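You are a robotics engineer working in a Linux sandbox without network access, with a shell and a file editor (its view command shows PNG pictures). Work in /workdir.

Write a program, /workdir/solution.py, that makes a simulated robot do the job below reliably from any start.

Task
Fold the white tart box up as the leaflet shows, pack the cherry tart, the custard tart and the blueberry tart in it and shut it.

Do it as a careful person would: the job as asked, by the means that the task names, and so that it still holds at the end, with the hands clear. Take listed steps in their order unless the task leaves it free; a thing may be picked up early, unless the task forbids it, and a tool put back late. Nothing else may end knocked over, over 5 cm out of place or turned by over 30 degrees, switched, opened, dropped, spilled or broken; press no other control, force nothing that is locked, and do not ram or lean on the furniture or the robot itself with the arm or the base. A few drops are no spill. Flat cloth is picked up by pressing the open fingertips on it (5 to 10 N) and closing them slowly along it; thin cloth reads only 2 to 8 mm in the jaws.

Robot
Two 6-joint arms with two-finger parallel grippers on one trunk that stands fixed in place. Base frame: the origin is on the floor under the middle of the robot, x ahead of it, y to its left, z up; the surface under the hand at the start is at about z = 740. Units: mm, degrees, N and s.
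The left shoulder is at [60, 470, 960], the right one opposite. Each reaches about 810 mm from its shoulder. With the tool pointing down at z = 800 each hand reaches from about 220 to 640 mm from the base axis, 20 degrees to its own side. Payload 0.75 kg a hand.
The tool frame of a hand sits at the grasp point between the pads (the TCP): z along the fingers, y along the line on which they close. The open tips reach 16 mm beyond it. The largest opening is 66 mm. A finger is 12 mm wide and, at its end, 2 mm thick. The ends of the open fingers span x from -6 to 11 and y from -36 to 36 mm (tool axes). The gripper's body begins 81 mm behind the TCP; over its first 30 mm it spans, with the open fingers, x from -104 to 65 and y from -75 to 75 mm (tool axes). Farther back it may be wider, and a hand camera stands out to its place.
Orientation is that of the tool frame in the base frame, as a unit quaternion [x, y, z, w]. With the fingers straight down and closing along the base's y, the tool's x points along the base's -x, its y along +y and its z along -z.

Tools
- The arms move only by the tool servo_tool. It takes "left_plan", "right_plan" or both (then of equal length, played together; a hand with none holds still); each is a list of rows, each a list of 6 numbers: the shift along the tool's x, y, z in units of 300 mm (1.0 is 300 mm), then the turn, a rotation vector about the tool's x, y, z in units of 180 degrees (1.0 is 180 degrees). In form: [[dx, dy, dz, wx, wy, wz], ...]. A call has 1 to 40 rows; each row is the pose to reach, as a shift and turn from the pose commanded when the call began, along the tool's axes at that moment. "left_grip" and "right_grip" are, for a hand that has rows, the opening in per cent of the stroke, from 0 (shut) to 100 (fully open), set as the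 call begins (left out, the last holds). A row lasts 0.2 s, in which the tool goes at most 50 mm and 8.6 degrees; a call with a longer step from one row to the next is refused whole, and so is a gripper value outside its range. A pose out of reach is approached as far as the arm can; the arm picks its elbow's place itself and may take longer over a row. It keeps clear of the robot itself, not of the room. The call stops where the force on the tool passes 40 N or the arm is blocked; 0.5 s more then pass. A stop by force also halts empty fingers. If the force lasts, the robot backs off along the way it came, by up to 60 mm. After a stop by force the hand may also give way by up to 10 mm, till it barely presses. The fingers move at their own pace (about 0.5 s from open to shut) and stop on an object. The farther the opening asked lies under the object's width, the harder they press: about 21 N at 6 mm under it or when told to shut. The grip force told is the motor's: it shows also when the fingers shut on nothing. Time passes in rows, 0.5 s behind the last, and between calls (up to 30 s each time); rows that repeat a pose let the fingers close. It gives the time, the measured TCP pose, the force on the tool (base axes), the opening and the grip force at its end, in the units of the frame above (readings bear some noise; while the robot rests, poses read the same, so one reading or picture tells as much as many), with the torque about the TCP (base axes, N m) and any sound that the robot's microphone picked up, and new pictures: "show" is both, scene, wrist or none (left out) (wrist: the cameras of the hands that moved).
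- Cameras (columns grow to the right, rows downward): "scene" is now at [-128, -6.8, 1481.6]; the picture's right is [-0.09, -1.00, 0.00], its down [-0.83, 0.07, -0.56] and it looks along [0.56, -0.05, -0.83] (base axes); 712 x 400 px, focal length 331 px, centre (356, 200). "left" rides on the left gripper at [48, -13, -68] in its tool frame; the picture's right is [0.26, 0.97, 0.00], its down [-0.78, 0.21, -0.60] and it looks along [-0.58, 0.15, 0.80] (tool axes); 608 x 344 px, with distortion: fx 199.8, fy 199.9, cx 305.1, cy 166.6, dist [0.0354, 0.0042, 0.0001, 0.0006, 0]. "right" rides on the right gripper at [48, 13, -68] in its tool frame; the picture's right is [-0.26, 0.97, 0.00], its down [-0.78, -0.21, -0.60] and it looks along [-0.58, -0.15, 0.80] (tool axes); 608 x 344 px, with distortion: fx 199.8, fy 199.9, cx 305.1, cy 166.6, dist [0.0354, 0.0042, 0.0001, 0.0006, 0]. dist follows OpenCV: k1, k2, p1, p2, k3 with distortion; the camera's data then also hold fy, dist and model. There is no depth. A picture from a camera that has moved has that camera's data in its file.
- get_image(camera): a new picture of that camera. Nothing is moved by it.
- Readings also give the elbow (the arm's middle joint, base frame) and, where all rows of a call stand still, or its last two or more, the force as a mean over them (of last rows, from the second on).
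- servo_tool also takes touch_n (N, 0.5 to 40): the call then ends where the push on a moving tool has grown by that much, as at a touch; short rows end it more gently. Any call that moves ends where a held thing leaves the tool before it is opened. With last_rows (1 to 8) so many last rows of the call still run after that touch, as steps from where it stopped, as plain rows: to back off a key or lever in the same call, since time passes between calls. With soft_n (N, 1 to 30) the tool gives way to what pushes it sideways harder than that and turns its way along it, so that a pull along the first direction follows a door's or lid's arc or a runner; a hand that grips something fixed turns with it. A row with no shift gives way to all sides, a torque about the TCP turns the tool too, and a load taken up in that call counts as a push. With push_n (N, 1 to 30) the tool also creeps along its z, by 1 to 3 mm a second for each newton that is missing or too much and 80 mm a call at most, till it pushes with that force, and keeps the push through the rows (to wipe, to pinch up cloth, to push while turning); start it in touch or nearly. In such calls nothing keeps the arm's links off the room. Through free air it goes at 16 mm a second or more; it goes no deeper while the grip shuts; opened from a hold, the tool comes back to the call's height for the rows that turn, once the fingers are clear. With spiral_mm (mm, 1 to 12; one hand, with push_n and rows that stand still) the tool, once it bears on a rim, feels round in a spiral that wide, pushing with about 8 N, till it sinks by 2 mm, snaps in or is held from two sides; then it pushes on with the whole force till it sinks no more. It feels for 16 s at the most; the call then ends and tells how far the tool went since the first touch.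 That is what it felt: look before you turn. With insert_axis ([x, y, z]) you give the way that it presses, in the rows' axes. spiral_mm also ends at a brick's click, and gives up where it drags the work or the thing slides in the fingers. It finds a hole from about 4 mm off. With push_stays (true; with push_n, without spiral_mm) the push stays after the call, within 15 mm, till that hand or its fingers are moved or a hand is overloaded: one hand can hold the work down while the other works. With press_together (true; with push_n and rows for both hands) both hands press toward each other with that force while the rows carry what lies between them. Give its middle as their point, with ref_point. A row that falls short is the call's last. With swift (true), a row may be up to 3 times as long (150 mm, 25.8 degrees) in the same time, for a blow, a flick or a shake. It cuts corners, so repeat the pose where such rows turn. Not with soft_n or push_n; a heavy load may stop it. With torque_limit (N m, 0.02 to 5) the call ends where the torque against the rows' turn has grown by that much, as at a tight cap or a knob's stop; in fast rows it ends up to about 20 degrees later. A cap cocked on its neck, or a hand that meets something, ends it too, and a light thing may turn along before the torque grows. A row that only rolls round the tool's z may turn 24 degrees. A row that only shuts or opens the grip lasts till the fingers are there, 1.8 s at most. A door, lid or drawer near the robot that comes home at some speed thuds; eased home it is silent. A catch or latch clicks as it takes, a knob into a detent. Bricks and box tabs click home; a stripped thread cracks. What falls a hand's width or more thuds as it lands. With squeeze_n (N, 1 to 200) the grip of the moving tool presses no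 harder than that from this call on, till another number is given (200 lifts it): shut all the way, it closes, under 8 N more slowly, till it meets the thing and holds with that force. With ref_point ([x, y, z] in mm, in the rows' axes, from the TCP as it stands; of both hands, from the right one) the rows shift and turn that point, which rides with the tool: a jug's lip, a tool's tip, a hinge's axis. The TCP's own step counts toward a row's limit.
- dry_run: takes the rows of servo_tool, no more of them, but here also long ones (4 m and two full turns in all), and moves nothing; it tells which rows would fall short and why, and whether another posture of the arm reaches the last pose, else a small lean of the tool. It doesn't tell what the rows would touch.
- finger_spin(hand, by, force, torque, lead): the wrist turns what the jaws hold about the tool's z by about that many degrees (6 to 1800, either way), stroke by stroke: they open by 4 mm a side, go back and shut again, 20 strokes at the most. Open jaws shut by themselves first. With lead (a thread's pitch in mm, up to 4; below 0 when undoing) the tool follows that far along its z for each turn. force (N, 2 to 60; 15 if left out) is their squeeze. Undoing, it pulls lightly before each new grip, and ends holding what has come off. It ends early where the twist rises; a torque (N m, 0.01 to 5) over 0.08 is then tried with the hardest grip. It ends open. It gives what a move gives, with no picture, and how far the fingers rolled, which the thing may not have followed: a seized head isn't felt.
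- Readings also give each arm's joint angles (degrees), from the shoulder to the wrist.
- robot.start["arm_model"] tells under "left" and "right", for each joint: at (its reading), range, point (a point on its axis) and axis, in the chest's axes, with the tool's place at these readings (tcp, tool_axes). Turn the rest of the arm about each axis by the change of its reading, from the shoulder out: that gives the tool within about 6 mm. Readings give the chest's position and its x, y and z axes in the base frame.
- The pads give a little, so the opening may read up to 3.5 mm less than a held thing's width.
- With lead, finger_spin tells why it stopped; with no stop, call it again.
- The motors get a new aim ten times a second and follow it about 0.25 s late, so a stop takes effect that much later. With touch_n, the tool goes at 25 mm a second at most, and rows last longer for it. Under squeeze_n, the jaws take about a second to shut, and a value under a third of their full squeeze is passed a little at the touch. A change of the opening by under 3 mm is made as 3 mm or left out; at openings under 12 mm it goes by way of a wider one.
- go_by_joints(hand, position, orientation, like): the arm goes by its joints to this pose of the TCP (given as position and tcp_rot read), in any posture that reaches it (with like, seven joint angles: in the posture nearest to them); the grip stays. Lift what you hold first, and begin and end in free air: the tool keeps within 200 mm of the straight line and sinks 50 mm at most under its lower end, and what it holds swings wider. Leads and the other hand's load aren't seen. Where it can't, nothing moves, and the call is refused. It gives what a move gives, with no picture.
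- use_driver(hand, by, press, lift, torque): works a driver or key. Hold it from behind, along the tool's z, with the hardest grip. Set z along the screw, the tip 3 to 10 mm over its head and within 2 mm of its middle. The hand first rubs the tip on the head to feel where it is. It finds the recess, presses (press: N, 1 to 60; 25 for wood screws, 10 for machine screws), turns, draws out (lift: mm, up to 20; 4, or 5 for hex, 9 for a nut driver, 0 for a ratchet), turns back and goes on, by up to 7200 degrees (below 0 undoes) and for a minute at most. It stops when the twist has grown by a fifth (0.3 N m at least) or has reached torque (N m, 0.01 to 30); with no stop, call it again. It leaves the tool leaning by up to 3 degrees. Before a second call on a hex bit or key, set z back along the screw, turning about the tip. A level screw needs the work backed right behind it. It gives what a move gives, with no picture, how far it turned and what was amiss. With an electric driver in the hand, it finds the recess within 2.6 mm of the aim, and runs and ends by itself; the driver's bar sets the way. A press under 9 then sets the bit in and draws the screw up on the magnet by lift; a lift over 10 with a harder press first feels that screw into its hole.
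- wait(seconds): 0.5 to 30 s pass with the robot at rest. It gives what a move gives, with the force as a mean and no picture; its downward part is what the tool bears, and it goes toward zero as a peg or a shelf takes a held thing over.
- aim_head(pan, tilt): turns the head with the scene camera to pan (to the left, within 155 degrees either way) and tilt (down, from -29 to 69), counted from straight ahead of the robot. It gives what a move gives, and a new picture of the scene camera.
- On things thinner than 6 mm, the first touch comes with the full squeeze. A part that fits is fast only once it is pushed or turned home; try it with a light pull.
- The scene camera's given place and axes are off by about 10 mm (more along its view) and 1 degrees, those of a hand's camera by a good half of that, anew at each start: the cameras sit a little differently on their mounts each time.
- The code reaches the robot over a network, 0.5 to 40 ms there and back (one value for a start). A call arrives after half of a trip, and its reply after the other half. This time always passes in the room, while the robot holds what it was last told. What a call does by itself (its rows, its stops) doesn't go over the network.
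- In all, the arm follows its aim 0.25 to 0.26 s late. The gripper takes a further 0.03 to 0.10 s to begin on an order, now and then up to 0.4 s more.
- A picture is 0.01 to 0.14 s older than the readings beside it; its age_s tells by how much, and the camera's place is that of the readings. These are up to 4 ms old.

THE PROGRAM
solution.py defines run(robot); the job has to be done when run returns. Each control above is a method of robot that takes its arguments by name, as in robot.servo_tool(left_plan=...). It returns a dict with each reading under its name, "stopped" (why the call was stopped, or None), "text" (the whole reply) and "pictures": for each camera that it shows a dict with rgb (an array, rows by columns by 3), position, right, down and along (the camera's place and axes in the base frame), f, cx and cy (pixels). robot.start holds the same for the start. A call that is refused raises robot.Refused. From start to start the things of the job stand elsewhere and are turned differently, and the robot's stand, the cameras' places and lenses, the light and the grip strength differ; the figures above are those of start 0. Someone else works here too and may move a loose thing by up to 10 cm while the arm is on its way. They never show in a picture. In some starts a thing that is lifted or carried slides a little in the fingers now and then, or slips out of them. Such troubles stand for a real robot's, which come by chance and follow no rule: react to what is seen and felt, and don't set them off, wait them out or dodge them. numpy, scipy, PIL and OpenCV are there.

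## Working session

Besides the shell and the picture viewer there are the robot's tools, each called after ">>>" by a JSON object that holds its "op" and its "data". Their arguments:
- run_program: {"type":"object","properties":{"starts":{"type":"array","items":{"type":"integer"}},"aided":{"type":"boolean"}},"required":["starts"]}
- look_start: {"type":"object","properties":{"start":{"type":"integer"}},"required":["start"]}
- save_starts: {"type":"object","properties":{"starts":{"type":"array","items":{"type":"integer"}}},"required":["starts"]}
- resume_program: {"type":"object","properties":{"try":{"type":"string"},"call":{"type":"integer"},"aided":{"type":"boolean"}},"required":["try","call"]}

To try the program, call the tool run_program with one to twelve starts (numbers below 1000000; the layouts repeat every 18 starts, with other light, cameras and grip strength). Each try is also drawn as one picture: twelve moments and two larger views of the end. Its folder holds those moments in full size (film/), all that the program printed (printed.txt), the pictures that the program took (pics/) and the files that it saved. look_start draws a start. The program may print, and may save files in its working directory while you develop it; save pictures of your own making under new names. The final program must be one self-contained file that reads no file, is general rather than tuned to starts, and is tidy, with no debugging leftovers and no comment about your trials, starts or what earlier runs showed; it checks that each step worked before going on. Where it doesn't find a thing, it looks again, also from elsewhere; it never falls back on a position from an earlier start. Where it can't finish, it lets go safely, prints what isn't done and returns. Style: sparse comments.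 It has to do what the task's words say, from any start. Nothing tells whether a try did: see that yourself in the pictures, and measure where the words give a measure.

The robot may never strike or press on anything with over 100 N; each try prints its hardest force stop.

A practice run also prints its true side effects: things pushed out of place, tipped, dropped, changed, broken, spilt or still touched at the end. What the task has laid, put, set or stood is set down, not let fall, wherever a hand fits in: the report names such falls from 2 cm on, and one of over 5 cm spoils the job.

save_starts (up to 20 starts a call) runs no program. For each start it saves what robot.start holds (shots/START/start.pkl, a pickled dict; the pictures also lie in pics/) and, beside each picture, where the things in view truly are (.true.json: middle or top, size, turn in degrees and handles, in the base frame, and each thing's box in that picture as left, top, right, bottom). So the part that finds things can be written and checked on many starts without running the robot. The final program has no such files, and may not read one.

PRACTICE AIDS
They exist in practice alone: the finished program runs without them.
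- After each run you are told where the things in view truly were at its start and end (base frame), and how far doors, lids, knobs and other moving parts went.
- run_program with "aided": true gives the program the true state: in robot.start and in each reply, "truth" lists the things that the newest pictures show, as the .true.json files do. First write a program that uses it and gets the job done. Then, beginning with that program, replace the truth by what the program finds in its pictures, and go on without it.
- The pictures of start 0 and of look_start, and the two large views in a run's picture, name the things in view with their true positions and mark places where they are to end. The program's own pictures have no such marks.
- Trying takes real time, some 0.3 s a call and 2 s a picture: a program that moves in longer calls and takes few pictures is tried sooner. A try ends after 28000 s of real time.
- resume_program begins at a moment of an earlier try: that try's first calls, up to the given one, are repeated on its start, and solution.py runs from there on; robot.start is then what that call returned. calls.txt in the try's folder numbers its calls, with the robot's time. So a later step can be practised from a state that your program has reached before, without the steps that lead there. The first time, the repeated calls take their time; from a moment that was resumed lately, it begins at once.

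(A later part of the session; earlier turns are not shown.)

```bash
cd /workdir; cat src/a_base.py
```

```text
from contextlib import suppress
from functools import partial
from itertools import islice, product

import cv2
import numpy as np
from scipy.ndimage import map_coordinates
from scipy.optimize import least_squares
from scipy.spatial.transform import Rotation

rad, deg, norm = np.radians, np.degrees, np.linalg.norm
TABLE = 740.
SIGN = {'left': -1, 'right': 1}
OTHER = {'left': 'right', 'right': 'left'}
TIP = np.array([2.5, 0, 15.5])


class Failed(Exception):
    pass


class Stopped(Failed):
    pass


class NoRoom(Failed):
    pass


# ---------------------------------------------------------------- poses

def unit(v):
    return np.asarray(v, float) / norm(v)


def cos(a):
    return np.cos(rad(a))


def sin(a):
    return np.sin(rad(a))


def rx(a):
    return np.array([[1, 0, 0], [0, cos(a), -sin(a)], [0, sin(a), cos(a)]])


def ry(a):
    return np.array([[cos(a), 0, sin(a)], [0, 1, 0], [-sin(a), 0, cos(a)]])


def rz(a):
    return np.array([[cos(a), -sin(a), 0], [sin(a), cos(a), 0], [0, 0, 1]])


def rotv(v):
    return cv2.Rodrigues(rad(np.asarray(v, float)))[0]


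def logr(R):
    return deg(Rotation.from_matrix(R).as_rotvec())


def pose(R=np.eye(3), p=(0, 0, 0)):
    T = np.eye(4)
    T[:3, :3], T[:3, 3] = R, p
    return T


def shift(*d):
    return pose(p=d)


def inv(T):
    return pose(T[:3, :3].T, -T[:3, :3].T @ T[:3, 3])


def tf(T, P):
    return np.asarray(P, float) @ T[:3, :3].T + T[:3, 3]


def place(R, p, at=TIP):
    """The pose with orientation R whose point `at` lies at p."""
    return pose(R, np.asarray(p, float) - R @ np.asarray(at, float))


def blend(A, B, t, at=TIP):
    R = A[:3, :3] @ rotv(logr(A[:3, :3].T @ B[:3, :3]) * t)
    return place(R, tf(A, at) * (1 - t) + tf(B, at) * t, at)


def apart(A, B, at=TIP):
    return norm(tf(A, at) - tf(B, at)), norm(logr(A[:3, :3].T @ B[:3, :3]))


def flat_pose(x, y, yaw):
    return pose(rz(yaw), [x, y, TABLE])


def bearing(v):
    return deg(np.arctan2(v[1], v[0]))


def yaw_of(T):
    return bearing(T[:, 0])


def tilt_of(axis):
    return deg(np.arccos(np.clip(axis[2], -1, 1)))


def wrap(a):
    return (a + 180) % 360 - 180


DOWN = ry(180)


# ---------------------------------------------------------------- arms

Q_MIN = np.array([-175, -104, 2, -175, -105, -175])
Q_MAX = np.array([175, 70, 178, 175, 126, 175])
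STIFFNESS = np.array([.75, 3.5, 3.6, .8, 1.9, .2])  # N m per degree


def shoulder(hand):
    return np.array([60, -470. * SIGN[hand], 960])


def chain(hand, q):
    """Tool pose, and a point and the axis of each joint."""
    s, p0 = SIGN[hand], shoulder(hand)
    R1 = rz(s * q[0])
    R2 = R1 @ ry(q[1])
    R3 = R2 @ ry(q[2])
    R4 = R3 @ rz(s * q[3])
    R5 = R4 @ ry(q[4])
    R6 = R5 @ rz(s * q[5])
    p1 = p0 + R2 @ [59.55, 0, 300]
    p2 = p1 + R3[:, 2] * 300
    axes = np.array([[0, 0, s], R1[:, 1], R2[:, 1], s * R3[:, 2], R4[:, 1], s * R5[:, 2]])
    return pose(R6, p2 + R6[:, 2] * 199.8), np.array([p0, p0, p1, p2, p2, p2]), axes


def fk(hand, q):
    return chain(hand, q)[0]


def ik(hand, T):
    s = SIGN[hand]
    w = T[:3, 3] - T[:3, 2] * 199.8 - shoulder(hand)
    upper, kink = np.hypot(59.55, 300), np.arctan2(59.55, 300)
    c = (w @ w - upper ** 2 - 300 ** 2) / (600 * upper)
    if abs(c) > 1:
        return None
    bend = np.arccos(c)
    rise = np.arctan2(np.hypot(w[0], w[1]), w[2]) - np.arctan2(300 * np.sin(bend), upper + 300 * c)
    q1, q2, q3 = deg([np.arctan2(w[1], w[0]), rise - kink, bend + kink])
    M = (rz(q1) @ ry(q2 + q3)).T @ T[:3, :3]
    q4, q5, q6 = deg([np.arctan2(M[1, 2], M[0, 2]), np.arccos(np.clip(M[2, 2], -1, 1)),
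                      np.arctan2(M[2, 1], -M[2, 0])])
    return np.array([s * q1, q2, q3, s * q4, q5, s * q6])


def joint_margin(hand, T):
    q = ik(hand, T)
    return -99 if q is None else min((q - Q_MIN).min(), (Q_MAX - q).min())


def gravity_torque(hand, q):
    T, P, A = chain(hand, q)
    masses = ((P[0] + P[2]) / 2, .8, 1), ((P[2] + P[3]) / 2, .8, 2), (tf(T, [-8, 0, -130]), .9, 5)
    return sum(m * (np.arange(6) <= last) * (A * np.cross(p - P, [0, 0, -.00981])).sum(1)
               for p, m, last in masses)


def read_pose(reply, hand):
    return pose(Rotation.from_quat(reply[hand + '_tcp_rot']).as_matrix(), reply[hand + '_position'])


class Arm:
    """One arm: where it truly is, and what to command so that it gets to a goal."""

    def __init__(self, hand):
        self.hand = hand
        self.cal = np.zeros(18)  # joint offsets, sag per N m, camera mount
        # A joint trails its command by a constant, by its weight, and by friction.
        self.lag = np.c_[np.zeros(6), [0, .05, 0, 0, 0, 0], [.15, .5, .45, .15, .4, .25], [0, .04, .04, 0, 0, 0]]
        spread = ([.05, 0, .1, 0], [.2, .05, .2, .03], [.2, .08, .2, .05], [.1, .3, .1, 0], [.1, .3, .2, 0],
                  [.1, 0, .1, 0])
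        self.lag_cov = np.array([np.diag(np.square(s)) for s in spread])
        self.sense = np.zeros(6)
        self.load, self.press, self.trim = np.zeros(6), 0, 0
        self.command = self.goal = None

    def read(self, reply):
        self.q = np.delete(reply[self.hand + '_joint angles'], 2).astype(float)
        told = read_pose(reply, self.hand)
        for _ in range(2):
            T, P, A = chain(self.hand, self.q)
            J = np.r_[np.cross(A, T[:3, 3] - P).T, A.T * 100]
            miss = np.r_[told[:3, 3] - T[:3, 3], 100 * rad(logr(told[:3, :3] @ T[:3, :3].T))]
            self.q += deg(np.linalg.solve(J.T @ J + np.eye(6) * 100, J.T @ miss))
        self.width, self.grip_force = reply[self.hand + '_gripper_width'], reply[self.hand + '_finger_force']
        self.force = np.array(reply.get(self.hand + '_mean force', reply[self.hand + '_force']))

    def error(self, q, cal=None):
        cal = self.cal if cal is None else cal
        return cal[:6] + cal[6:12] * gravity_torque(self.hand, q)

    @property
    def pose(self):
        return fk(self.hand, self.q + self.error(self.q))

    def solve(self, T):
        q = ik(self.hand, T)
        if q is None:
            raise Failed('a pose is out of reach')
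        return q - self.error(q)

    def lag_terms(self, q):
        G = gravity_torque(self.hand, q)
        return np.c_[np.ones(6), G, -self.sense, -self.sense * abs(G)]

    def give(self, q, load):
        """How far the joints yield to a force (load[:3]) exerted at a tool point (load[3:])."""
        T, P, A = chain(self.hand, q)
        return np.cross(A, tf(T, load[3:]) - P) @ load[:3] / 1000 / STIFFNESS

    def downward(self, q, strain):
        """The downward force that a strain of the joints amounts to."""
        T, P, A = chain(self.hand, q)
        J = np.r_[np.cross(A, T[:3, 3] - P).T / 1000, A.T * .1]
        return -np.linalg.solve(J @ J.T + np.eye(6) * 1e-4, J @ (strain * STIFFNESS))[2]

    def commands(self, path, load, free):
        """Poses to command along a path, and the joints that end up sliding."""
        pressing = load[:3].any()
        loaded = pressing or self.load[:3].any()
        last = self.q if free else self.solve(self.goal)
        run, out = np.zeros(6), []
        for i, T in enumerate(path):
            q = self.solve(T)
            step, last, t = q - last, q, (i + 1) / len(path)
            self.sense = np.clip(self.sense * (.5 if pressing else .8) + step / (.1 if loaded else .07), -1, 1)
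            run = np.where(run * step > 0, run + step, step)
            lag = self.lag_terms(q) * self.lag
            give = self.give(q, self.load) * (1 - t) + self.give(q, load) * t
            if pressing:
                # What is added against friction must neither lift the hand off nor trip the force stop.
                press, added = self.downward(q, give), -self.downward(q, lag[:, 2:].sum(1))
                excess = added - np.clip(added, -.15 * press, max(0, min(.25 * press, 27 - press)))
                give += self.give(q, np.r_[0, 0, excess, load[3:]])
            out.append(fk(self.hand, q - lag.sum(1) + give))
        self.goal, self.load = path[-1], load
        lesson = abs(run) > .6, self.lag_terms(q), q - lag.sum(1)
        if not pressing:
            # Left on, what is added against friction would make the joints creep past the goal.
            out += [out[-1], fk(self.hand, q - lag[:, :2].sum(1))]
            self.sense = np.zeros(6)
        return out, lesson

    def learn(self, sliding, terms, commanded):
        seen = self.q - commanded
        for j in np.flatnonzero(sliding):
            P, h = self.lag_cov[j], terms[j]
            gain = P @ h / (h @ P @ h + .01)
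            self.lag[j] += gain * np.clip(seen[j] - h @ self.lag[j], -.6, .6)
            P += np.diag([.0005, 0, .0005, 0]) - np.outer(gain, h @ P)


def divide(start, path, step, turn, at=TIP, least=1):
    out = []
    for T in path:
        far, angle = apart(start, T, at)
        n = int(max(least, np.ceil(far / step - 1e-6), np.ceil(angle / turn - 1e-6)))
        out += [blend(start, T, (i + 1) / n, at) for i in range(n)]
        start = T
    return out


class Mover:
    def __init__(self, robot):
        self.robot = robot
        self.arm = {hand: Arm(hand) for hand in SIGN}
        self.clicks = 0
        self.take(robot.start)

    def take(self, reply):
        self.clicks += str(reply.get('heard')).count('click')
        for arm in self.arm.values():
            arm.read(reply)
        return reply

    def wait(self, seconds):
        self.take(self.robot.wait(seconds=seconds))

    def anchor(self, hand):
        """Make the commanded pose known by commanding the present one."""
        arm = self.arm[hand]
        T = fk(hand, arm.q)
        with suppress(self.robot.Refused):
            self.take(self.robot.go_by_joints(hand=hand, position=T[:3, 3].tolist(),
                                              orientation=Rotation.from_matrix(T[:3, :3]).as_quat().tolist(),
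                                              like=np.insert(arm.q, 2, 0).tolist()))
        arm.command, arm.goal, arm.load = T, arm.pose, np.zeros(6)

    def go(self, hand, *path, step=25, turn=6, rows=1, hold=0, free=True, grip=None, press=None, at=TIP,
           push=(0, 0), carrying=False, **options):
        """Lead the hand through true poses; press is a downward force at the tool point `at`."""
        arm = self.arm[hand]
        if press and arm.press:
            felt = norm(arm.force)
            arm.trim = .8 * arm.trim + np.clip(felt, .85 * arm.press, 30) - felt
            arm.trim = np.clip(arm.trim, -.6 * press, .3 * press)
        elif press is not None:
            arm.trim = 0
        if press is not None:
            arm.press = press
        load = arm.load if press is None else np.r_[push, -press - arm.trim, at]
        free = free and not load[:3].any() and not arm.load[:3].any()
        if press:
            rows = max(rows, int(abs(arm.solve(path[-1]) - arm.solve(arm.goal)).max() / 5 / len(path)))
        commands, lesson = arm.commands(divide(arm.goal, path, step, turn, least=rows), load, free)
        plan = divide(arm.command, commands, 48, 8.3, at=(0, 0, 0)) + commands[-1:] * hold
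        if grip is not None:
            options[hand + '_grip'] = float(np.clip(grip / .66, 0, 100))
        while plan:
            part, plan = plan[:40], plan[40:]
            steps = [inv(arm.command) @ T for T in part]
            options[hand + '_plan'] = [(D[:3, 3] / 300).tolist() + (logr(D[:3, :3]) / 180).tolist() for D in steps]
            reply = self.take(self.robot.servo_tool(**options))
            arm.command = read_pose(reply, hand) if reply['stopped'] else part[-1]
            if reply['stopped']:
                other = self.arm[OTHER[hand]]
                other.command = read_pose(reply, other.hand)
                if other.press:
                    self.go(other.hand, other.goal)
            if 'left the tool' in (reply['stopped'] or '') and not carrying:
                nearest = np.argmin([sum(apart(arm.command, T)) for T in part])
                plan = divide(arm.command, part[nearest:] + plan, 48, 8.3, at=(0, 0, 0))
            elif reply['stopped'] or 'out of reach' in reply['text']:
                arm.command, arm.goal, arm.load, arm.press = read_pose(reply, hand), arm.pose, np.zeros(6), 0
                raise Stopped('the %s hand was stopped (%s)' % (hand, reply['stopped'] or 'out of reach'))
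        if free and norm(arm.force) < 4:
            arm.learn(*lesson)

    def miss(self, hand, at=TIP):
        arm = self.arm[hand]
        return tf(arm.pose, at) - tf(arm.goal, at)

    def settle(self, hand, tolerance=.8):
        for _ in range(3):
            if norm(self.miss(hand)) > tolerance:
                self.go(hand, self.arm[hand].goal)

    def insist(self, hand, at=TIP, limit=12, tolerance=1.):
        """Push on until a tool point is where it should be, against what resists it."""
        arm = self.arm[hand]
        goal, extra = arm.goal, np.zeros(3)
        for _ in range(4):
            miss = tf(goal, at) - tf(arm.pose, at)
            if norm(miss) < tolerance or norm(extra) > limit - .1:
                break
            extra += miss
            extra *= min(1, limit / norm(extra))
            self.go(hand, shift(*extra) @ goal, free=False, rows=2)

    def rise(self, hand, height, **options):
        """Go up, and toward the shoulder as far as the arm's reach asks for."""
        T = self.arm[hand].goal
        inward, up = unit(shoulder(hand)[:2] - T[:2, 3]), max(0, TABLE + height - tf(T, TIP)[2])
        for back in (0, 5, 10, 20, 35):
            above = shift(*inward * back, up) @ T
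            if joint_margin(hand, above) > 0 and ik(hand, above)[2] > 22:
                break
        self.go(hand, above, **options)


# ---------------------------------------------------------------- clearance

def hand_blocks(hand, width):
    """The gripper as blocks (low corner, high corner) in the tool frame."""
    w, y = width / 2, 13 * SIGN[hand]
    blocks = [[(-37, -75, -108), (17, 75, -78)], [(-40, -35, -215), (30, 35, -108)],
              [(17, y - 22, -110), (65, y + 22, -66)], [(-118, -25, -145), (-37, 25, -95)]]
    for back, front, half, thick in ((0, 15.5, 7, 5), (-16, 0, 13, 11), (-36, -16, 20, 18), (-78, -36, 28, 26)):
        blocks += [[(-half, w, back), (half, w + thick, front)], [(-half, -w - thick, back), (half, -w, front)]]
    return np.array(blocks, float)


GRID = np.stack(np.meshgrid(*[[0, .5, 1]] * 3), -1).reshape(-1, 1, 3)
DECK = np.array([[(-400, -605, 0), (185, 605, 833)]], float)


def block_points(blocks):
    return (blocks[:, 0] + GRID * (blocks[:, 1] - blocks[:, 0])).reshape(-1, 3)


def block_gap(blocks, points):
    outside = np.maximum(blocks[:, None, 0] - points, points - blocks[:, None, 1])
    return (norm(np.maximum(outside, 0), axis=-1) + np.minimum(outside.max(-1), 0)).min()


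def forearm(hand, T):
    _, P, _ = chain(hand, ik(hand, T))
    return np.linspace(P[2], P[3], 8)
```

```bash
cd /workdir; cat src/b_box.py src/c_see.py
```

```text
# ---------------------------------------------------------------- the box

# Blank frame: origin under the middle of the base, x to the front wall, y to the far side.
CARD = 3.


def mirrored(half):
    half = np.array(half, float)
    return np.vstack([half, half[::-1] * [1, -1]])


def make_panels():
    """name: (parent, crease frame with y outward, outline on the flat blank)"""
    def crease(x, y, outward):
        return pose(rz(outward - 90), [x, y, CARD / 2])

    panels = {
        'base': (None, None, mirrored([(89.1, 84), (-89, 84)])),
        'front': ('base', crease(89.1, 0, 0), mirrored([(142.3, 85.2), (89.1, 85.2)])),
        'top': ('front', crease(142.3, 0, 0), mirrored([(149, 81.3), (142.3, 81.3)])),
        'inner': ('top', crease(149, 0, 0),
                  mirrored([(200, 27), (203, 30), (203, 61), (200, 64), (200, 78.6), (149, 81.3)])),
        'back': ('base', crease(-89, 0, 180), mirrored([(-89, 84), (-142, 84)])),
        'lid': ('back', crease(-142, 0, 180), mirrored([(-142, 79.4), (-310.4, 79.4)])),
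        'flap': ('lid', crease(-310.4, 0, 180), mirrored([(-310.4, 75), (-356, 63.5)]))}
    side = np.array([(86.3, 84), (86.3, 137.2), (-86.3, 137.2), (-86.3, 84)])
    ear = np.array([(85.7, 87), (145.7, 87), (145.7, 125.3), (125.5, 135.1), (85.7, 135.1)])
    wing = np.array([(-148.5, 79.4), (-150, 87), (-158, 99.5), (-174, 112), (-197.5, 124.7), (-286.5, 124.7),
                     (-304, 79.4)])
    for name, s in (('near', -1), ('far', 1)):
        panels[name + ' side'] = ('base', crease(0, 84 * s, 90 * s), (side * [1, s])[::s])
        panels[name + ' wing'] = ('lid', crease(-242, 79.4 * s, 90 * s), (wing * [1, s])[::s])
        for end, e in (('front', 1), ('back', -1)):
            panels['%s %s ear' % (name, end)] = (name + ' side', crease(85.7 * e, 111 * s, 90 - 90 * e),
                                                 (ear * [e, s])[::e * s])
    return panels


PANELS = make_panels()
CREASES = list(PANELS)[1:]
LOCKED = {'front': 90., 'top': 81., 'inner': 98., 'near side': 90., 'far side': 90., 'near front ear': 90.,
          'far front ear': 90.}


def length_of(name):
    _, crease, outline = PANELS[name]
    return tf(inv(crease), np.c_[outline, np.zeros(len(outline))])[:, 1].max()


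def along_outline(outline, spacing):
    return np.vstack([np.linspace(a, b, int(norm(b - a) / spacing) + 1, endpoint=False)
                      for a, b in zip(outline, np.roll(outline, -1, 0))])


RIMS = {name: along_outline(np.c_[p[2], np.full(len(p[2]), CARD / 2)], 12) for name, p in PANELS.items()}


class Box:
    def __init__(self, base, angle=()):
        self.base = base
        self.angle = dict.fromkeys(CREASES, 0.)
        self.angle.update(angle)

    def slack(self):
        """By how much each crease may have moved by itself."""
        locked = self.angle['inner'] > 85
        return np.array([.01 if abs(a) < 1 or locked and name in LOCKED else 2. for name, a in self.angle.items()])

    def frames(self):
        """For each panel, the pose that takes it from the flat blank to the room."""
        out = {'base': self.base}
        for name in CREASES:
            parent, crease, _ = PANELS[name]
            out[name] = out[parent] @ crease @ pose(rx(self.angle[name])) @ inv(crease)
        return out

    def crease(self, name):
        return self.frames()[PANELS[name][0]] @ PANELS[name][1]

    def corners(self):
        return [tf(F, np.c_[PANELS[name][2], np.full(len(PANELS[name][2]), CARD / 2)])
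                for name, F in self.frames().items()]

    def rims(self, but=()):
        return np.vstack([tf(F, RIMS[name]) for name, F in self.frames().items() if name not in but])


def span(name, low, high):
    return [{name: angle} for angle in np.arange(low, high + 1, 4.)]


# ---------------------------------------------------------------- pictures

def told_pose(picture):
    u, _, vt = np.linalg.svd(np.c_[picture['right'], picture['down'], picture['along']])
    return pose(u @ vt, picture['position'])


def nudge(x):
    return pose(rotv(x[3:]), x[:3])


def disc(radius):
    return cv2.getStructuringElement(cv2.MORPH_ELLIPSE, (2 * radius + 1,) * 2)


class View:
    """A picture and the pose of its camera, which is known within `slack` (mm, degrees)."""

    def __init__(self, picture, camera, slack):
        self.lens, self.camera, self.slack = picture, camera, np.repeat(slack, 3)
        rgb = cv2.GaussianBlur(np.float32(picture['rgb']), (0, 0), .6)
        total = rgb.sum(2) + 10
        tint, green = (rgb[..., 2] - rgb[..., 0]) / total, rgb[..., 1] / total - 1 / 3
        pale = (abs(tint + .025) < .07) & (abs(green) < .025)
        level = np.percentile(np.append(total[pale], 500), 93)
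        self.rgb = rgb / np.median(np.vstack([rgb[pale & (total > .85 * level)], [level / 3] * 3]), 0)
        light = self.rgb.mean(2)
        self.tint = (self.rgb[..., 2] - self.rgb[..., 0]) / (3 * light + .05)
        self.table = (self.tint > .07) & (light > .2)
        dark = np.uint8((light < .42) & ~self.table)
        size = 1 if picture['f'] > 220 else 3
        self.hidden = cv2.dilate(cv2.morphologyEx(dark, cv2.MORPH_OPEN, disc(size)), disc(2)) > 0
        self.card = (light > .42) & (abs(self.tint) < .06)
        self.floor = (self.tint < -.06) & (light > .2)

    def project(self, P):
        Q, lens = tf(inv(self.camera), P), self.lens
        x, y = np.moveaxis(Q[..., :2] / np.maximum(Q[..., 2:], 1), -1, 0)
        k1, k2, p1, p2, k3 = lens.get('dist', np.zeros(5))
        r2 = np.minimum(x * x + y * y, 9)
        d = 1 + r2 * (k1 + r2 * (k2 + r2 * k3))
        x, y = x * d + 2 * p1 * x * y + p2 * (r2 + 2 * x * x), y * d + p1 * (r2 + 2 * y * y) + 2 * p2 * x * y
        return np.stack([lens['f'] * x + lens['cx'], lens.get('fy', lens['f']) * y + lens['cy']], -1) - .5

    def sample(self, image, u, outside=0):
        return map_coordinates(np.float32(image), [u[..., 1], u[..., 0]], order=1, cval=outside)

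    def overhead(self, image, grid, z=CARD):
        """An image redrawn as seen from above, for things at height z."""
        u = np.float32(self.project(np.dstack([grid.points, np.full(grid.shape, TABLE + z)])))
        return cv2.remap(np.float32(image), u[..., 0], u[..., 1], cv2.INTER_LINEAR)


class Grid:
    """Square cells on the table."""

    def __init__(self, centre, half, cell):
        steps = np.arange(-int(half / cell), int(half / cell) + 1) * cell
        self.points = np.stack(np.meshgrid(steps, steps), -1) + np.asarray(centre, float)[:2]
        self.shape, self.cell = self.points.shape[:2], cell

    def index(self, P):
        return (np.asarray(P)[..., :2] - self.points[0, 0]) / self.cell

    def paint(self, polygons):
        mask = np.zeros(self.shape, np.uint8)
        for P in polygons:
            cv2.fillPoly(mask, [np.int32(self.index(P) * 16)], 1, shift=4)
        return mask

    def distance(self, mask):
        """How far each cell lies outside a mask; negative inside."""
        outside, inside = (cv2.distanceTransform(np.uint8(m), cv2.DIST_L2, 5) for m in (mask == 0, mask > 0))
        return np.clip(outside - inside, -999, 999) * self.cell

    def read(self, field, P):
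        i = self.index(np.reshape(P, (-1, np.shape(P)[-1])))
        return map_coordinates(field, [i[:, 1], i[:, 0]], order=1, mode='nearest')


# ---------------------------------------------------------------- seeing the box

def make_marks():
    """Points along all panel rims: panel, place, outward direction, and whether the rim is a cut edge."""
    marks = []
    for i, (name, (_, _, outline)) in enumerate(PANELS.items()):
        creases = [c for n, (parent, c, _) in PANELS.items() if c is not None and name in (n, parent)]
        for a, b in zip(outline, np.roll(outline, -1, 0)):
            out = unit([a[1] - b[1], b[0] - a[0], 0]) * -np.sign(cv2.contourArea(np.float32(outline), True))
            cut = not any(abs(tf(inv(c), [[*a, 0], [*b, 0]])[:, 1]).max() < 1 for c in creases)
            n = int(norm(b - a) / 6)
            marks += [(i, *(a + (b - a) * (k + .5) / n), CARD / 2, *out, cut) for k in range(n)]
    marks = np.array(marks)
    return marks[:, 0].astype(int), marks[:, 1:4], marks[:, 4:7], marks[:, 7] > 0


def make_borders(outline):
    """Lines (a, b, c) round a panel, with a x + b y + c positive outside."""
    hull = cv2.convexHull(np.float32(outline))[:, 0]
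    out = np.array([unit(d[::-1] * [1, -1]) for d in np.roll(hull, -1, 0) - hull])
    return np.c_[out, -(out * hull).sum(1)]


def hangs_on(name, crease):
    return name is not None and (name == crease or hangs_on(PANELS[name][0], crease))


MARK_PANEL, MARK_PLACE, MARK_OUT, MARK_CUT = make_marks()
BORDERS = [make_borders(p[2]) for p in PANELS.values()]
MOVES = np.array([[hangs_on(name, crease) for crease in CREASES] for name in PANELS])


def first_hit(frames, eye, P, own):
    """How far beyond P the rays from the eye first meet a panel other than their own."""
    ray = P - eye
    length, hit = norm(ray, axis=1), np.full(len(P), np.inf)
    for i, (F, border) in enumerate(zip(frames, BORDERS)):
        e, d = tf(inv(F), eye), ray @ F[:3, :3]
        t = (CARD / 2 - e[2]) / (d[:, 2] + 1e-9)
        inside = ((e[:2] + t[:, None] * d[:, :2]) @ border[:, :2].T + border[:, 2]).max(1) < .5
        hit = np.where(inside & (t > 0) & (own != i), np.minimum(hit, (t - 1) * length), hit)
    return hit


class Edges:
    """The rims that a view should show of a box, and how much of an edge there is at offsets across them."""

    def __init__(self, view, box, reach):
        frames, eye = np.array(list(box.frames().values())), view.camera[:3, 3]
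        F = frames[MARK_PANEL]
        middle = np.einsum('nij,nj->ni', F[:, :3, :3], MARK_PLACE) + F[:, :3, 3]
        out = np.einsum('nij,nj->ni', F[:, :3, :3], MARK_OUT)
        face = F[:, :3, 2] * np.sign(((eye - middle) * F[:, :3, 2]).sum(1))[:, None] * CARD / 2
        P = middle + face
        u = view.project(P)
        slope = np.stack([view.project(P + d) - u for d in np.eye(3)], 1)
        along = np.einsum('ni,nij->nj', np.cross(out, face), slope)
        across = along[:, ::-1] * [1, -1] / (norm(along, axis=1, keepdims=True) + 1e-9)
        across *= np.sign(np.einsum('ni,nij,nj->n', out, slope, across))[:, None]
        slope = np.einsum('nij,nj->ni', slope, across)
        scale = norm(slope, axis=1) + 1e-9
        cut = np.maximum(-2 * (face * slope).sum(1), 0) * MARK_CUT
        way = slope / scale[:, None] ** 2
        behind = first_hit(frames, eye, P + way * (cut + 2)[:, None], MARK_PANEL)
        on_card = behind < np.inf
        seen = ((first_hit(frames, eye, P, MARK_PANEL) > -4) & (MARK_CUT | ~on_card) & (behind > 7)
                & (tf(inv(view.camera), P)[:, 2] > 30) & (view.sample(view.hidden, u, 1) < .5))
        self.panel, self.points, self.slope = MARK_PANEL[seen], P[seen], slope[seen]
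        self.weight = np.minimum(norm(along, axis=1)[seen], 1) ** .5
        self.offsets = np.arange(-reach, reach + .1, .5)
        u, across, cut, on_card = u[seen, None], across[seen, None], cut[seen, None], on_card[seen, None]

        def at(image, offset, outside=0):
            return view.sample(image, u + across * (self.offsets + offset)[..., None], outside)

        red = view.rgb[..., 0]
        step = at(red, -1) - at(red, 1)
        line = np.minimum(at(red, -1.5), at(red, cut + 1.5)) - at(red, cut / 2)
        shade = abs(at(red, cut / 2 - 1) - at(red, cut / 2 + 1)) * (cut < 1.6) * np.where(cut > .4, .6, 1)
        clear = (at(view.hidden, -1, 1) + at(view.hidden, cut + 1, 1) < .5) * (1 - at(view.table, -2.5))
        ground = np.maximum(at(view.table, cut + 2.5), .8 * at(view.floor, cut + 2.5))
        self.strength = clear * np.where(on_card, np.maximum(line * (cut > .4), shade) / .12, step / .25 * ground)
        self.outline = ~on_card[:, 0]
        self.astray = at(view.table, -2.5)[:, len(self.offsets) // 2]
        self.spills = at(view.card, cut + 2.5)[:, len(self.offsets) // 2] * self.outline

    def score(self):
        return self.weight @ (np.clip(self.strength.max(1), 0, 1) - .3 - .7 * self.astray - .4 * self.spills)

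    def nearest(self):
        """The offset of the best edge across each rim point, and the weight that it deserves."""
        s, rows = self.strength, np.arange(len(self.points))
        k = (np.minimum(s, 1 + s / 4) * (1 - .4 * (self.offsets / self.offsets[-1]) ** 2))[:, 1:-1].argmax(1) + 1
        before, peak, after = s[rows, k - 1], s[rows, k], s[rows, k + 1]
        offset = self.offsets[k] + np.clip(.25 * (before - after) / np.minimum(before - 2 * peak + after, -1e-6),
                                           -.5, .5)
        good = (peak > .35) & (np.minimum(before, after) > .4 * peak)
        return offset, good * np.minimum(peak, 1) * self.weight * np.where(self.outline, 1, .6)


def fit(box, views, slack, reaches=(4, 3, 2, 2)):
    """Move the box, its creases and the cameras, each within its slack, until the rims lie on the pictures' edges.
    Gives what the pictures tell about these (an information matrix), and the share of the rims that were found."""
    slack = np.concatenate([slack] + [view.slack for view in views])
    moved, first = np.zeros(len(slack)), 3 + len(CREASES)
    for reach in reaches:
        rows, offsets, weights, expected = [], [], [], 1e-9
        creases = np.array([box.crease(name) for name in CREASES])
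        for i, view in enumerate(views):
            edges = Edges(view, box, reach)
            g, P, C = edges.slope, edges.points, view.camera
            J = np.zeros((len(P), len(slack)))
            J[:, :2], J[:, 2] = g[:, :2], rad(np.cross(P - box.base[:3, 3], g)[:, 2])
            turns = np.cross(creases[:, :3, 0], P[:, None] - creases[:, :3, 3])
            J[:, 3:first] = rad((turns * g[:, None]).sum(2)) * MOVES[edges.panel]
            J[:, first + 6 * i:first + 6 * i + 6] = -np.c_[g @ C[:3, :3], rad(np.cross(P - C[:3, 3], g) @ C[:3, :3])]
            offset, weight = edges.nearest()
            rows.append(J), offsets.append(offset), weights.append(weight)
            expected += (edges.weight * np.where(edges.outline, 1, .6)).sum()
        J, offsets, weights = np.vstack(rows), np.concatenate(offsets), np.concatenate(weights)
        x = np.zeros(len(slack))
        for spread in np.geomspace(reach / 2, max(.6, reach / 6), 5):
            w = weights / (1 + ((offsets - J @ x) / spread) ** 2) / max(1, reach / 4) ** 2
            told = J.T @ (J * w[:, None])
            x = np.linalg.solve(told + np.diag(slack ** -2.), J.T @ (w * offsets) - moved / slack ** 2)
        moved += x
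        box.base = shift(x[0], x[1], 0) @ box.base @ pose(rz(x[2]))
        for name, turn in zip(CREASES, x[3:]):
            box.angle[name] += turn
        for view, change in zip(views, x[first:].reshape(-1, 6)):
            view.camera = view.camera @ nudge(change)
    return told, weights @ (abs(offsets - J @ x) < 1) / expected


class Hidden(dict):
    """A guess that puts a panel out of sight, where it can't score with edges."""


def scan(box, views, guesses):
    """Set some creases to the guess that suits the pictures best."""
    def score(guess):
        shape = Box(box.base, {**box.angle, **guess})
        edges = [Edges(view, shape, 1 if view.lens['f'] > 220 else 2.5) for view in views]
        return sum(some.score() for some in edges) + 11 * isinstance(guess, Hidden)

    box.angle.update(max(guesses, key=score))


def search(box, view, radius, turns):
    """The pose, within a radius and some turns, at which the box's silhouette suits the picture best."""
    cell, eye, start = 4, view.camera[:3, 3], box.base
    near, wide = Grid(start[:3, 3], 440, cell), Grid(start[:3, 3], 440 + radius, cell)
    contrast = view.overhead(1. * view.card - view.table, wide)
    found = []
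    for turn in turns:
        box.base = start @ pose(rz(turn))
        shadows = [eye + (P - eye) * (eye[2] - TABLE - CARD) / np.maximum(eye[2] - P[:, 2:], 30)
                   for P in box.corners()]
        distance = near.distance(near.paint(shadows))
        match = cv2.matchTemplate(contrast, np.float32(-np.sign(distance) * (abs(distance) < 22)), cv2.TM_CCORR)
        _, score, _, index = cv2.minMaxLoc(match)
        found.append((score, turn, *(np.array(index) - len(match) // 2) * cell))
    box.base = start
    _, turn, x, y = max(found)
    return shift(x, y, 0) @ start @ pose(rz(turn))


# ---------------------------------------------------------------- seeing the table and the tarts

class Room:
    """The table top, and the leaflet that stands on it."""

    def __init__(self):
        self.grid = Grid((500, 50), 800, 5)
        self.outline = np.zeros((0, 2))
        self.obstacle, self.lean = np.full(self.grid.shape, 999.), np.zeros(3)

    def seen(self, view, image):
        return np.uint8(view.overhead(image, self.grid, 0) > .5) * (self.grid.points[..., 0] > 235)

    def add_table(self, view, box):
        grid = self.grid
        blank = grid.distance(grid.paint(box.corners()))
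        blue = cv2.morphologyEx(self.seen(view, view.table), cv2.MORPH_OPEN, disc(3))
        labels = cv2.connectedComponents(np.uint8(blue | (blank < 25)))[1]
        joined = grid.points[(labels == labels.flat[blank.argmin()]) & (blue > 0)]
        self.outline = cv2.convexHull(np.float32(np.vstack([joined, box.base[:2, 3], self.outline])))[:, 0]
        self.edge = -grid.distance(grid.paint([self.outline]))

    def add_leaflet(self, view, box):
        grid = self.grid
        free = (self.edge > 0) & (grid.distance(grid.paint(box.corners())) > 12)
        other = cv2.morphologyEx(free * self.seen(view, ~view.table & ~view.hidden), cv2.MORPH_CLOSE, disc(1))
        other = cv2.morphologyEx(other, cv2.MORPH_OPEN, disc(8))
        if other.any():
            ways = np.array([[cos(a), sin(a), 0] for a in range(-80, 81, 2)])
            depths = grid.points[other > 0] @ ways[:, :2].T
            self.lean = .4 * ways[(depths < depths.min(0) + 15).sum(0).argmax()]
            self.obstacle = grid.distance(other)

    def support(self, P):
        """How far the outermost of some points is from the table's edge."""
        return self.grid.read(self.edge, P).min()

    def gap(self, P):
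        """How near some points come to the leaflet, which leans back from its foot."""
        P = np.reshape(P, (-1, 3))
        height = P[:, 2] - TABLE
        return np.maximum(self.grid.read(self.obstacle, P - height[:, None] * self.lean), height - 275).min()


TARTS = ('cherry', 'custard', 'blueberry')
UP = np.array([0, 0, 1.])
CIRCLE = np.array([[cos(a), sin(a), 0] for a in range(0, 360, 15)])
CRUST = 23.5 * CIRCLE + 6.5 * UP  # from the middle of the tart
CUP = np.vstack([19 * CIRCLE - 11 * UP, 22 * CIRCLE + 3 * UP])
# A tart stands, lies on its side, or lies upside down.
LIES = ([pose(p=11 * UP)] + [pose(rz(way) @ ry(66), 22 * UP) for way in range(0, 360, 15)] + [pose(ry(180), 11 * UP)])


def upright(tart):
    return tart[2, 2] > .9


def crust_pattern(eye, tart, cell):
    """How a tart shows in an image redrawn from above: weights on its crust, and on what is round it."""
    grid = Grid(tart[:3, 3], 60, cell)

    def outside(points):
        P = tf(tart, points)
        shadow = eye + (P - eye) * (eye[2] - TABLE - 18) / (eye[2] - P[:, 2:])
        return grid.distance(grid.paint([cv2.convexHull(np.float32(shadow[:, :2]))[:, 0]]))

    distance = outside(CRUST)
    crust, around = (np.float32(np.clip(1 - abs(distance - middle) / 5, 0, 1)) for middle in (0, 9))
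    if tf(inv(tart), eye)[2] < 0:
        cup = outside(CUP)
        return crust * (cup > 0), np.maximum(around, cup < -3)
    return crust, around


def likeliest_lie(view, warm, spot):
    """The pose of a tart near a spot that accounts for most crust, and how clear that crust is."""
    patch, guesses = view.overhead(warm, Grid(spot, 96, 1.5), 18), []
    for lie in LIES:
        crust, around = crust_pattern(view.camera[:3, 3], shift(*spot, TABLE) @ lie, 1.5)
        match = cv2.matchTemplate(patch, crust - .6 * around, cv2.TM_CCORR)
        _, total, _, index = cv2.minMaxLoc(match)
        tart = shift(*spot + (np.array(index) - len(match) // 2) * 1.5, TABLE) @ lie
        guesses.append(((total - .12 * crust.sum()) * (1.2 if upright(lie) else 1), tart, total / (crust.sum() + 1)))
    return max(guesses, key=lambda guess: guess[0])[1:]


def find_tarts(view, grid, allowed):
    """Things with a rim of crust, the clearest first: (how clear, pose, colour of the filling)."""
    warm, eye = np.clip((view.rgb[..., 0] - view.rgb[..., 2] - .03) / .22, 0, 1), view.camera[:3, 3]
    crust, around = crust_pattern(eye, shift(*eye[:2], TABLE) @ LIES[0], grid.cell)
    rings = cv2.filter2D(view.overhead(warm, grid, 18), -1, crust / crust.sum() - around / around.sum(),
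                         borderType=cv2.BORDER_CONSTANT)
    peaks = (rings > .05) & (rings == cv2.dilate(rings, disc(int(30 / grid.cell))))
    found = []
    for spot in islice(filter(allowed, grid.points[peaks][np.argsort(-rings[peaks])]), 10):
        tart, clear = likeliest_lie(view, warm, spot)
        filling = view.project(tf(tart, np.vstack([radius * CIRCLE + 8 * UP for radius in (6, 10, 14)])))
        if all(apart(tart, other, (0, 0, 0))[0] > 35 for _, other, _ in found):
            found.append((clear, tart, [np.median(view.sample(view.rgb[..., i], filling)) for i in range(3)]))
    return sorted(found, key=lambda tart: -tart[0])


def kind_of(colour):
    _, green, blue = np.divide(colour, sum(colour) + 1e-6)
    return 'blueberry' if blue > .31 else 'custard' if green > .31 else 'cherry'


# ---------------------------------------------------------------- calibration

class Calibration:
    """Where the arms and cameras truly are, reckoned from their sights of the box."""
    ARM = np.r_[2, .7, .7, 3, 2, 2, [.2] * 6, 3.5, 3.5, 6, [.5] * 3]
    HEAD = np.array([10, 10, 18, 1, 1, 1.])

    def __init__(self, arms, start):
        self.arms, self.head = arms, np.zeros(6)
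        self.mounts = {hand: inv(read_pose(start, hand)) @ told_pose(start['pictures'][hand]) for hand in arms}
        self.places, self.sights = [], []

    def joints(self, name, picture):
        return told_pose(picture) if name == 'scene' else ik(name, told_pose(picture) @ inv(self.mounts[name]))

    def camera(self, name, joints):
        if name == 'scene':
            return joints @ nudge(self.head)
        arm = self.arms[name]
        return fk(name, joints + arm.error(joints)) @ self.mounts[name] @ nudge(arm.cal[12:])

    def add(self, name, view, box, told):
        doubt = np.linalg.inv(told + np.diag(np.r_[[1e6] * 3, box.slack() ** -2., [1e-4] * 3, [1e-2] * 3]))[-6:, -6:]
        doubt += np.diag(np.repeat([.5, .12] if name in self.arms else [.3, .02], 3) ** 2)
        self.sights.append((name, self.joints(name, view.lens), len(self.places) - 1, inv(view.camera) @ box.base,
                            np.linalg.cholesky(np.linalg.inv(doubt)).T))

    def solve(self):
        spread = np.r_[self.ARM, self.ARM, self.HEAD]

        def misses(x):
            self.arms['left'].cal, self.arms['right'].cal, self.head = x[:18], x[18:36], x[36:42]
            self.places = list(x[42:].reshape(-1, 3))
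            out = [x[:42] / spread, (x - start)[42:] / 1e3]
            for name, joints, k, seen, weight in self.sights:
                D = seen @ inv(flat_pose(*self.places[k])) @ self.camera(name, joints)
                miss = weight @ np.r_[D[:3, 3], deg(cv2.Rodrigues(D[:3, :3])[0][:, 0])]
                out.append(miss / (1 + miss @ miss / 20) ** .25)
            return np.concatenate(out)

        start = np.concatenate([self.arms['left'].cal, self.arms['right'].cal, self.head, *self.places])
        misses(least_squares(misses, start, method='lm', xtol=1e-5, ftol=1e-4).x)
```

```bash
cd /workdir; cat src/d_plan.py
```

```text
# ---------------------------------------------------------------- moving about

OPEN = 66.
PARK = {hand: place(DOWN, [300, -440 * SIGN[hand], 950]) for hand in SIGN}
ASIDE = {'left': place(rz(50) @ DOWN, [210, 650, 1030]), 'right': PARK['right']}


def best(choices, rate):
    """The first choice with room enough, else the roomiest, and its room."""
    found = None, -np.inf
    for choice in choices:
        room = rate(choice)
        if room > found[1]:
            found = choice, room
        if room >= 0:
            break
    return found


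def need(found):
    choice, room = found
    if room < -27:
        raise NoRoom('a hand finds no room for its work')
    return choice


class Planner(Mover):
    def __init__(self, robot):
        super().__init__(robot)
        self.box, self.room, self.tarts = None, Room(), {}
        self.alone = False

    def things(self, but):
        """Points on what stands about and is not to be touched."""
        P = [CRUST + [*centre, TABLE + 11] for kind, centre in self.tarts.items() if not (kind in but or self.alone)]
        P = np.vstack(P + [[[0, 0, 1e4]]] + ([self.box.rims(but)] if self.box else []))
        return P[P[:, 2] > TABLE + 8]

    def ease(self, hand, path, width=OPEN, touching=()):
        """How much room the tightest pose of a path leaves; under 0 it is too tight."""
        joints = [ik(hand, T) for T in path]
        if any(q is None for q in joints) or abs(np.diff(joints + joints[-1:], axis=0)).max() > 150:
            return -999
        limit = min(min((q - Q_MIN).min(), (Q_MAX - q).min(), q[4] - 8, q[2] - 20) for q in joints)
        if limit < 1:
            return limit - 100
        other = self.arm[OTHER[hand]]
        own, theirs = hand_blocks(hand, width), hand_blocks(other.hand, other.width)
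        points, their_points = block_points(own), tf(other.goal, block_points(theirs))
        their_arm, things = forearm(other.hand, other.goal), self.things(touching)
        room = [4 * (limit - 7)]
        for T in path:
            back, there = inv(T), tf(T, points)
            room += [block_gap(DECK, there) - 25, norm((there - shoulder(hand))[:, :2], axis=1).min() - 95,
                     tf(T, block_points(own[:4]))[:, 2].min() - TABLE - 5,
                     2 * (block_gap(own, tf(back, things)) - 8), self.room.gap(there) - 20]
            if apart(T, other.goal)[0] < 500 and not self.alone:
                room += [block_gap(own, tf(back, their_points)) - 30, block_gap(own, tf(back, their_arm)) - 65,
                         block_gap(theirs, tf(inv(other.goal), there)) - 30,
                         block_gap(theirs, tf(inv(other.goal), forearm(hand, T))) - 65]
        return min(room)

    def swing(self, hand, T, **options):
        """Go to T through free air, by way of the hand's own side or from higher up if need be."""
        start = self.arm[hand].goal
        home = tf(PARK[hand], TIP)

        def leg(A, B):
            a, b = ik(hand, A), ik(hand, B)
            if a is None or b is None:
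                return [B]
            n = int(max(abs(b - a).max() / 7, apart(A, B)[0] / 40)) + 1
            return [place(fk(hand, q)[:3, :3], p) for q, p in
                    zip(np.linspace(a, b, n + 1)[1:], np.linspace(tf(A, TIP), tf(B, TIP), n + 1)[1:])]

        def drawn_back(A, share, up):
            p, q = tf(A, TIP), ik(hand, A)
            p = p + (home - p) * share + [0, 0, up]
            turn = bearing(p - shoulder(hand)) - SIGN[hand] * q[0]
            return place(rz(turn) @ A[:3, :3], p)

        if ik(hand, T) is None:
            raise Failed('a pose is out of reach')
        routes = [[]] + [[drawn_back(start, s, up), drawn_back(T, s, up)]
                         for s, up in ((.2, 0), (.25, 20), (0, 70), (.5, 30), (1, 0), (.3, 130))]
        paths = [sum((leg(A, B) for A, B in zip([start] + route, route + [T])), []) for route in routes]
        ends = min(0, self.ease(hand, [start]), self.ease(hand, [T]))
        path = need(best(paths, lambda path: self.ease(hand, path[:-1] or path) - max(ends, -40)))
        self.go(hand, *path, step=45, turn=8, **options)

    def parked(self, hand):
        return apart(self.arm[hand].goal, PARK[hand])[0] < 5

    def park(self, hand):
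        if not self.parked(hand):
            self.rise(hand, 100)
            self.swing(hand, PARK[hand], grip=OPEN, squeeze_n=200)

    def hover(self, hand, T, height=100, **options):
        self.rise(hand, height, carrying=options.get('carrying', False))
        self.swing(hand, shift(0, 0, TABLE + height - tf(T, TIP)[2]) @ T, **options)

    def retreat(self, hand):
        """Let go of whatever the hand presses or holds, back it out and park it."""
        arm = self.arm[hand]
        if arm.press:
            self.go(hand, shift(0, 0, 4) @ arm.goal, press=0, rows=3)
        if arm.grip_force > 2 and arm.width > .8:
            self.go(hand, arm.goal, grip=arm.width + 16, squeeze_n=200, hold=2, free=False)
        if not self.parked(hand) and block_gap(hand_blocks(hand, arm.width), tf(inv(arm.goal), self.things(()))) < 30:
            backs = [arm.goal @ shift(0, 0, -far) for far in (60 + 60 * norm(arm.goal[:2, 2]), 50, 25, 0)]
            self.go(hand, best(backs, lambda T: joint_margin(hand, T) - 1)[0])
        self.park(hand)

    def clear_hands(self):
        for attempt in range(3):
            try:
                for hand in sorted(SIGN, key=lambda hand: self.arm[hand].press):
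                    self.retreat(hand)
                return
            except Stopped as trouble:
                print('clear the hands: %s' % trouble)
        raise Failed('the hands do not come clear')


# ---------------------------------------------------------------- looking

class Looker(Planner):
    def __init__(self, robot):
        super().__init__(robot)
        self.calibration = Calibration(self.arm, robot.start)
        self.axes, self.unsure = {}, set(TARTS)

    def view(self, name, slack=None):
        picture = self.robot.get_image(camera=name)['pictures'][name]
        camera = self.calibration.camera(name, self.calibration.joints(name, picture))
        return View(picture, camera, slack or ((.5, .04) if name == 'scene' else (.5, .15)))

    def find_blank(self):
        """Find the flat box, with the hands out of the way; gives the view that shows it."""
        for hand in SIGN:
            self.swing(hand, ASIDE[hand], grip=OPEN)
        for pan in (0, 25, -25):
            self.robot.aim_head(pan=pan, tilt=56)
            view, box = self.view('scene', (10, 1)), Box(flat_pose(420, 80, 0))
            box.base = search(box, view, 400, range(0, 360, 5))
            if fit(box, [view], np.r_[30, 30, 10, box.slack()], (8, 6, 4, 3, 2, 2))[1] > .5:
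                self.box = box
                return view
        raise Failed('the flat box is not found')

    def map_room(self, view, box):
        view.camera = self.calibration.camera('scene', told_pose(view.lens))
        box.base = search(box, view, 60, range(-6, 7, 2))
        self.room = Room()
        self.room.add_table(view, box)
        self.room.add_leaflet(view, box)

    def get_bearings(self):
        for hand in SIGN:
            self.anchor(hand)
        view = self.find_blank()
        blank = Box(self.box.base)
        self.map_room(view, blank)
        self.survey(8)
        self.map_room(view, blank)
        self.find_tarts()

    def sight(self, name):
        """Add a picture of the box to the calibration, if the box is plain in it."""
        view, box = self.view(name, (15, 3)), Box(self.box.base, self.box.angle)
        view.camera = box.base @ inv(search(box, view, 70, range(-12, 13, 3))) @ view.camera
        told, share = fit(box, [view], np.r_[[.001] * 3, box.slack()], (16, 12, 8, 4, 3, 2, 2)[2 * (name == 'scene'):])
        if share > .5:
            self.calibration.add(name, view, box, told)

    def viewpoints(self, hand, count, targets=None):
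        """Poses that show some points, or the box, to a hand's camera from postures as unlike as can be."""
        if targets is None:
            targets = [P for P in tf(self.box.base, [[70, 0, 0], [-50, 0, 0], [-170, 0, 0]]) if P[0] > 290]
        leans = [(0, 0)] + [(lean, way) for lean in (22, 42) for way in range(0, 360, 60)]
        poses = [place(rz(way) @ ry(lean) @ rz(spin - way) @ DOWN, target, [-20, 0, distance])
                 for target in targets for lean, way in leans for spin in range(0, 360, 45) for distance in (140, 240)]
        poses = [T for T in poses
                 if joint_margin(hand, T) > 10 and (abs(ik(hand, T)[3:] - [0, 75, 0]) < [70, 50, 140]).all()]
        postures = np.reshape([ik(hand, T) for T in poses], (-1, 6)) * [2, 2, 2, 1.5, 2, 1]
        chosen, unlike = [], norm(postures - postures.sum(0) / max(1, len(poses)), axis=1) + 500
        while len(chosen) < count and unlike.max(initial=0) > 0:
            i = unlike.argmax()
            unlike[i] = 0
            if self.ease(hand, [shift(0, 0, -30) @ poses[i]]) >= 0:
                chosen.append(poses[i])
                unlike = np.minimum(unlike, norm(postures - postures[i], axis=1))
        return sorted(chosen, key=lambda T: ik(hand, T)[5])

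    def tour(self, hand, count, targets=None):
        """Lead a hand round its viewpoints, leaving out those that it can't get to."""
        for T in self.viewpoints(hand, count, targets):
            try:
                self.swing(hand, T, grip=OPEN)
            except Failed:
                continue
            yield

    def survey(self, count):
        """Calibrate both arms and the head on the box where it lies."""
        calibration = self.calibration
        self.clear_hands()
        for hand in SIGN:
            for _ in range(3):
                before = len(calibration.sights)
                calibration.places.append([*self.box.base[:2, 3], yaw_of(self.box.base)])
                self.sight('scene')
                calibration.solve()
                start = self.box.base = flat_pose(*calibration.places[-1])
                for _ in self.tour(hand, count):
                    self.sight(hand)
                self.park(hand)
                self.look()
                if apart(start, self.box.base, (0, 0, 0))[0] < 15 and len(calibration.sights) > before + 3:
                    break
                del calibration.sights[before:], calibration.places[-1]
            else:
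                raise Failed('the %s camera does not make out the box' % hand)
            calibration.solve()
            self.box.base = flat_pose(*calibration.places[-1])
        for hand, arm in self.arm.items():
            arm.goal = arm.pose
            self.go(hand, PARK[hand])
        self.room.add_table(self.look()[0], self.box)

    def follow(self, start, views, guesses):
        box, cameras = Box(start, self.box.angle), [view.camera for view in views]
        fit(box, views, np.r_[10, 10, 3, box.slack() / 20], (5, 3))
        for some in guesses:
            scan(box, views, some)
        loose = [any(name in some[0] for some in guesses) for name in CREASES]
        share = fit(box, views, np.r_[10, 10, 3, np.where(loose, 5, box.slack())], (3, 2, 2))[1]
        for view, camera in zip(views, cameras):
            view.camera = camera
        return share, box

    def packed(self, kind):
        """Whether a tart stands in the box, by itself and where the wings and the flap come down clear of it."""
        x, y, _ = tf(inv(self.box.base), [*self.tarts[kind], TABLE])
        free = all(norm(self.tarts[kind] - centre) > 45 for other, centre in self.tarts.items() if other != kind)
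        standing = kind not in self.unsure and self.axes[kind][2] > .9
        return self.box.angle['back'] > 25 and standing and free and -62 < x < 49 and abs(y) < 50

    def box_at(self, base):
        """Take a new place of the box; what is packed in it goes along."""
        move = base @ inv(self.box.base)
        self.tarts.update({kind: tf(move, [*self.tarts[kind], TABLE])[:2] for kind in filter(self.packed, self.tarts)})
        self.box.base = base

    def look(self, *guesses):
        """Bring the model of the box up to date. Each argument lists the states that some creases may be in."""
        for attempt in range(3):
            near = [hand for hand, arm in self.arm.items() if not (self.parked(hand) or arm.press)]
            views = [self.view(name) for name in ['scene'] + near]
            found = [self.follow(self.box.base, views, guesses)]
            if found[0][0] < .55:
                found.append(self.follow(search(self.box, views[0], 150, range(-40, 41, 4)), views, guesses))
            share, box = max(found, key=lambda fitted: fitted[0])
            if share > .4:
                self.box.angle = box.angle
                self.box_at(box.base)
                return views
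            self.clear_hands()
            for T in self.viewpoints('right', attempt):
                self.swing('right', T)
        raise Failed('the box is lost from sight')

    def approach(self, hand, T, height=100, **options):
        """Hover over a pose in the box's frame and look again; gives that pose in the room."""
        start = self.box.base
        self.hover(hand, start @ T, height, squeeze_n=200, **options)
        above = self.arm[hand].goal
        self.look()
        if apart(start @ T, self.box.base @ T)[0] > 10 or self.arm[hand].goal is not above:
            raise Failed('the box has moved')
        return self.box.base @ T

    def note_tarts(self, camera, kinds, grid=Grid((500, 0), 540, 2.5)):
        """Take the places of some tarts from a picture. One that has fallen over shows no filling, so it is told
        by being the one that is missed, and only from nearby."""
        def allowed(spot):
            return (self.room.support(spot) > -45 and self.room.gap([*spot, TABLE]) > 0
                    and all(norm(spot - centre) > 30 for kind, centre in self.tarts.items() if kind not in kinds))

        found, fallen = {}, []
        for clear, tart, colour in find_tarts(self.view(camera), grid, allowed):
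            if upright(tart) and clear > .2:
                found.setdefault(kind_of(colour), tart)
            elif clear > .3 and camera != 'scene':
                fallen.append(tart)
        for kind in self.unsure & set(self.tarts) - set(found):
            found.update((kind, tart) for tart in fallen[::-1] if norm(tart[:2, 3] - self.tarts[kind]) < 250)
        for kind in set(kinds) & set(found):
            if kind in self.unsure or norm(found[kind][:2, 3] - self.tarts[kind]) > 12:
                self.tarts[kind], self.axes[kind] = found[kind][:2, 3], found[kind][:3, 2]
                self.unsure = self.unsure - {kind}

    def check_tart(self, hand, kind):
        """Look at a tart from the hand that is above it."""
        self.unsure.add(kind)
        self.note_tarts(hand, [kind], Grid(self.tarts[kind], 140, 2))

    def find_tarts(self):
        """Look where the tarts are, and search from nearer for those whose place is in doubt."""
        self.clear_hands()
        self.note_tarts('scene', TARTS)
        last = [[*self.tarts[kind], TABLE] for kind in self.unsure if kind in self.tarts]
        anywhere = [[x, y, TABLE] for x in (350, 550) for y in (-300, 0, 300)]
        for (count, targets), hand in product(((2, last), (6, anywhere)), SIGN):
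            if self.unsure:
                for _ in self.tour(hand, count, targets):
                    self.note_tarts(hand, self.unsure)
                    if not self.unsure:
                        break
                self.park(hand)
        if self.unsure:
            raise Failed('the %s tart is not found' % ' and the '.join(self.unsure))
```

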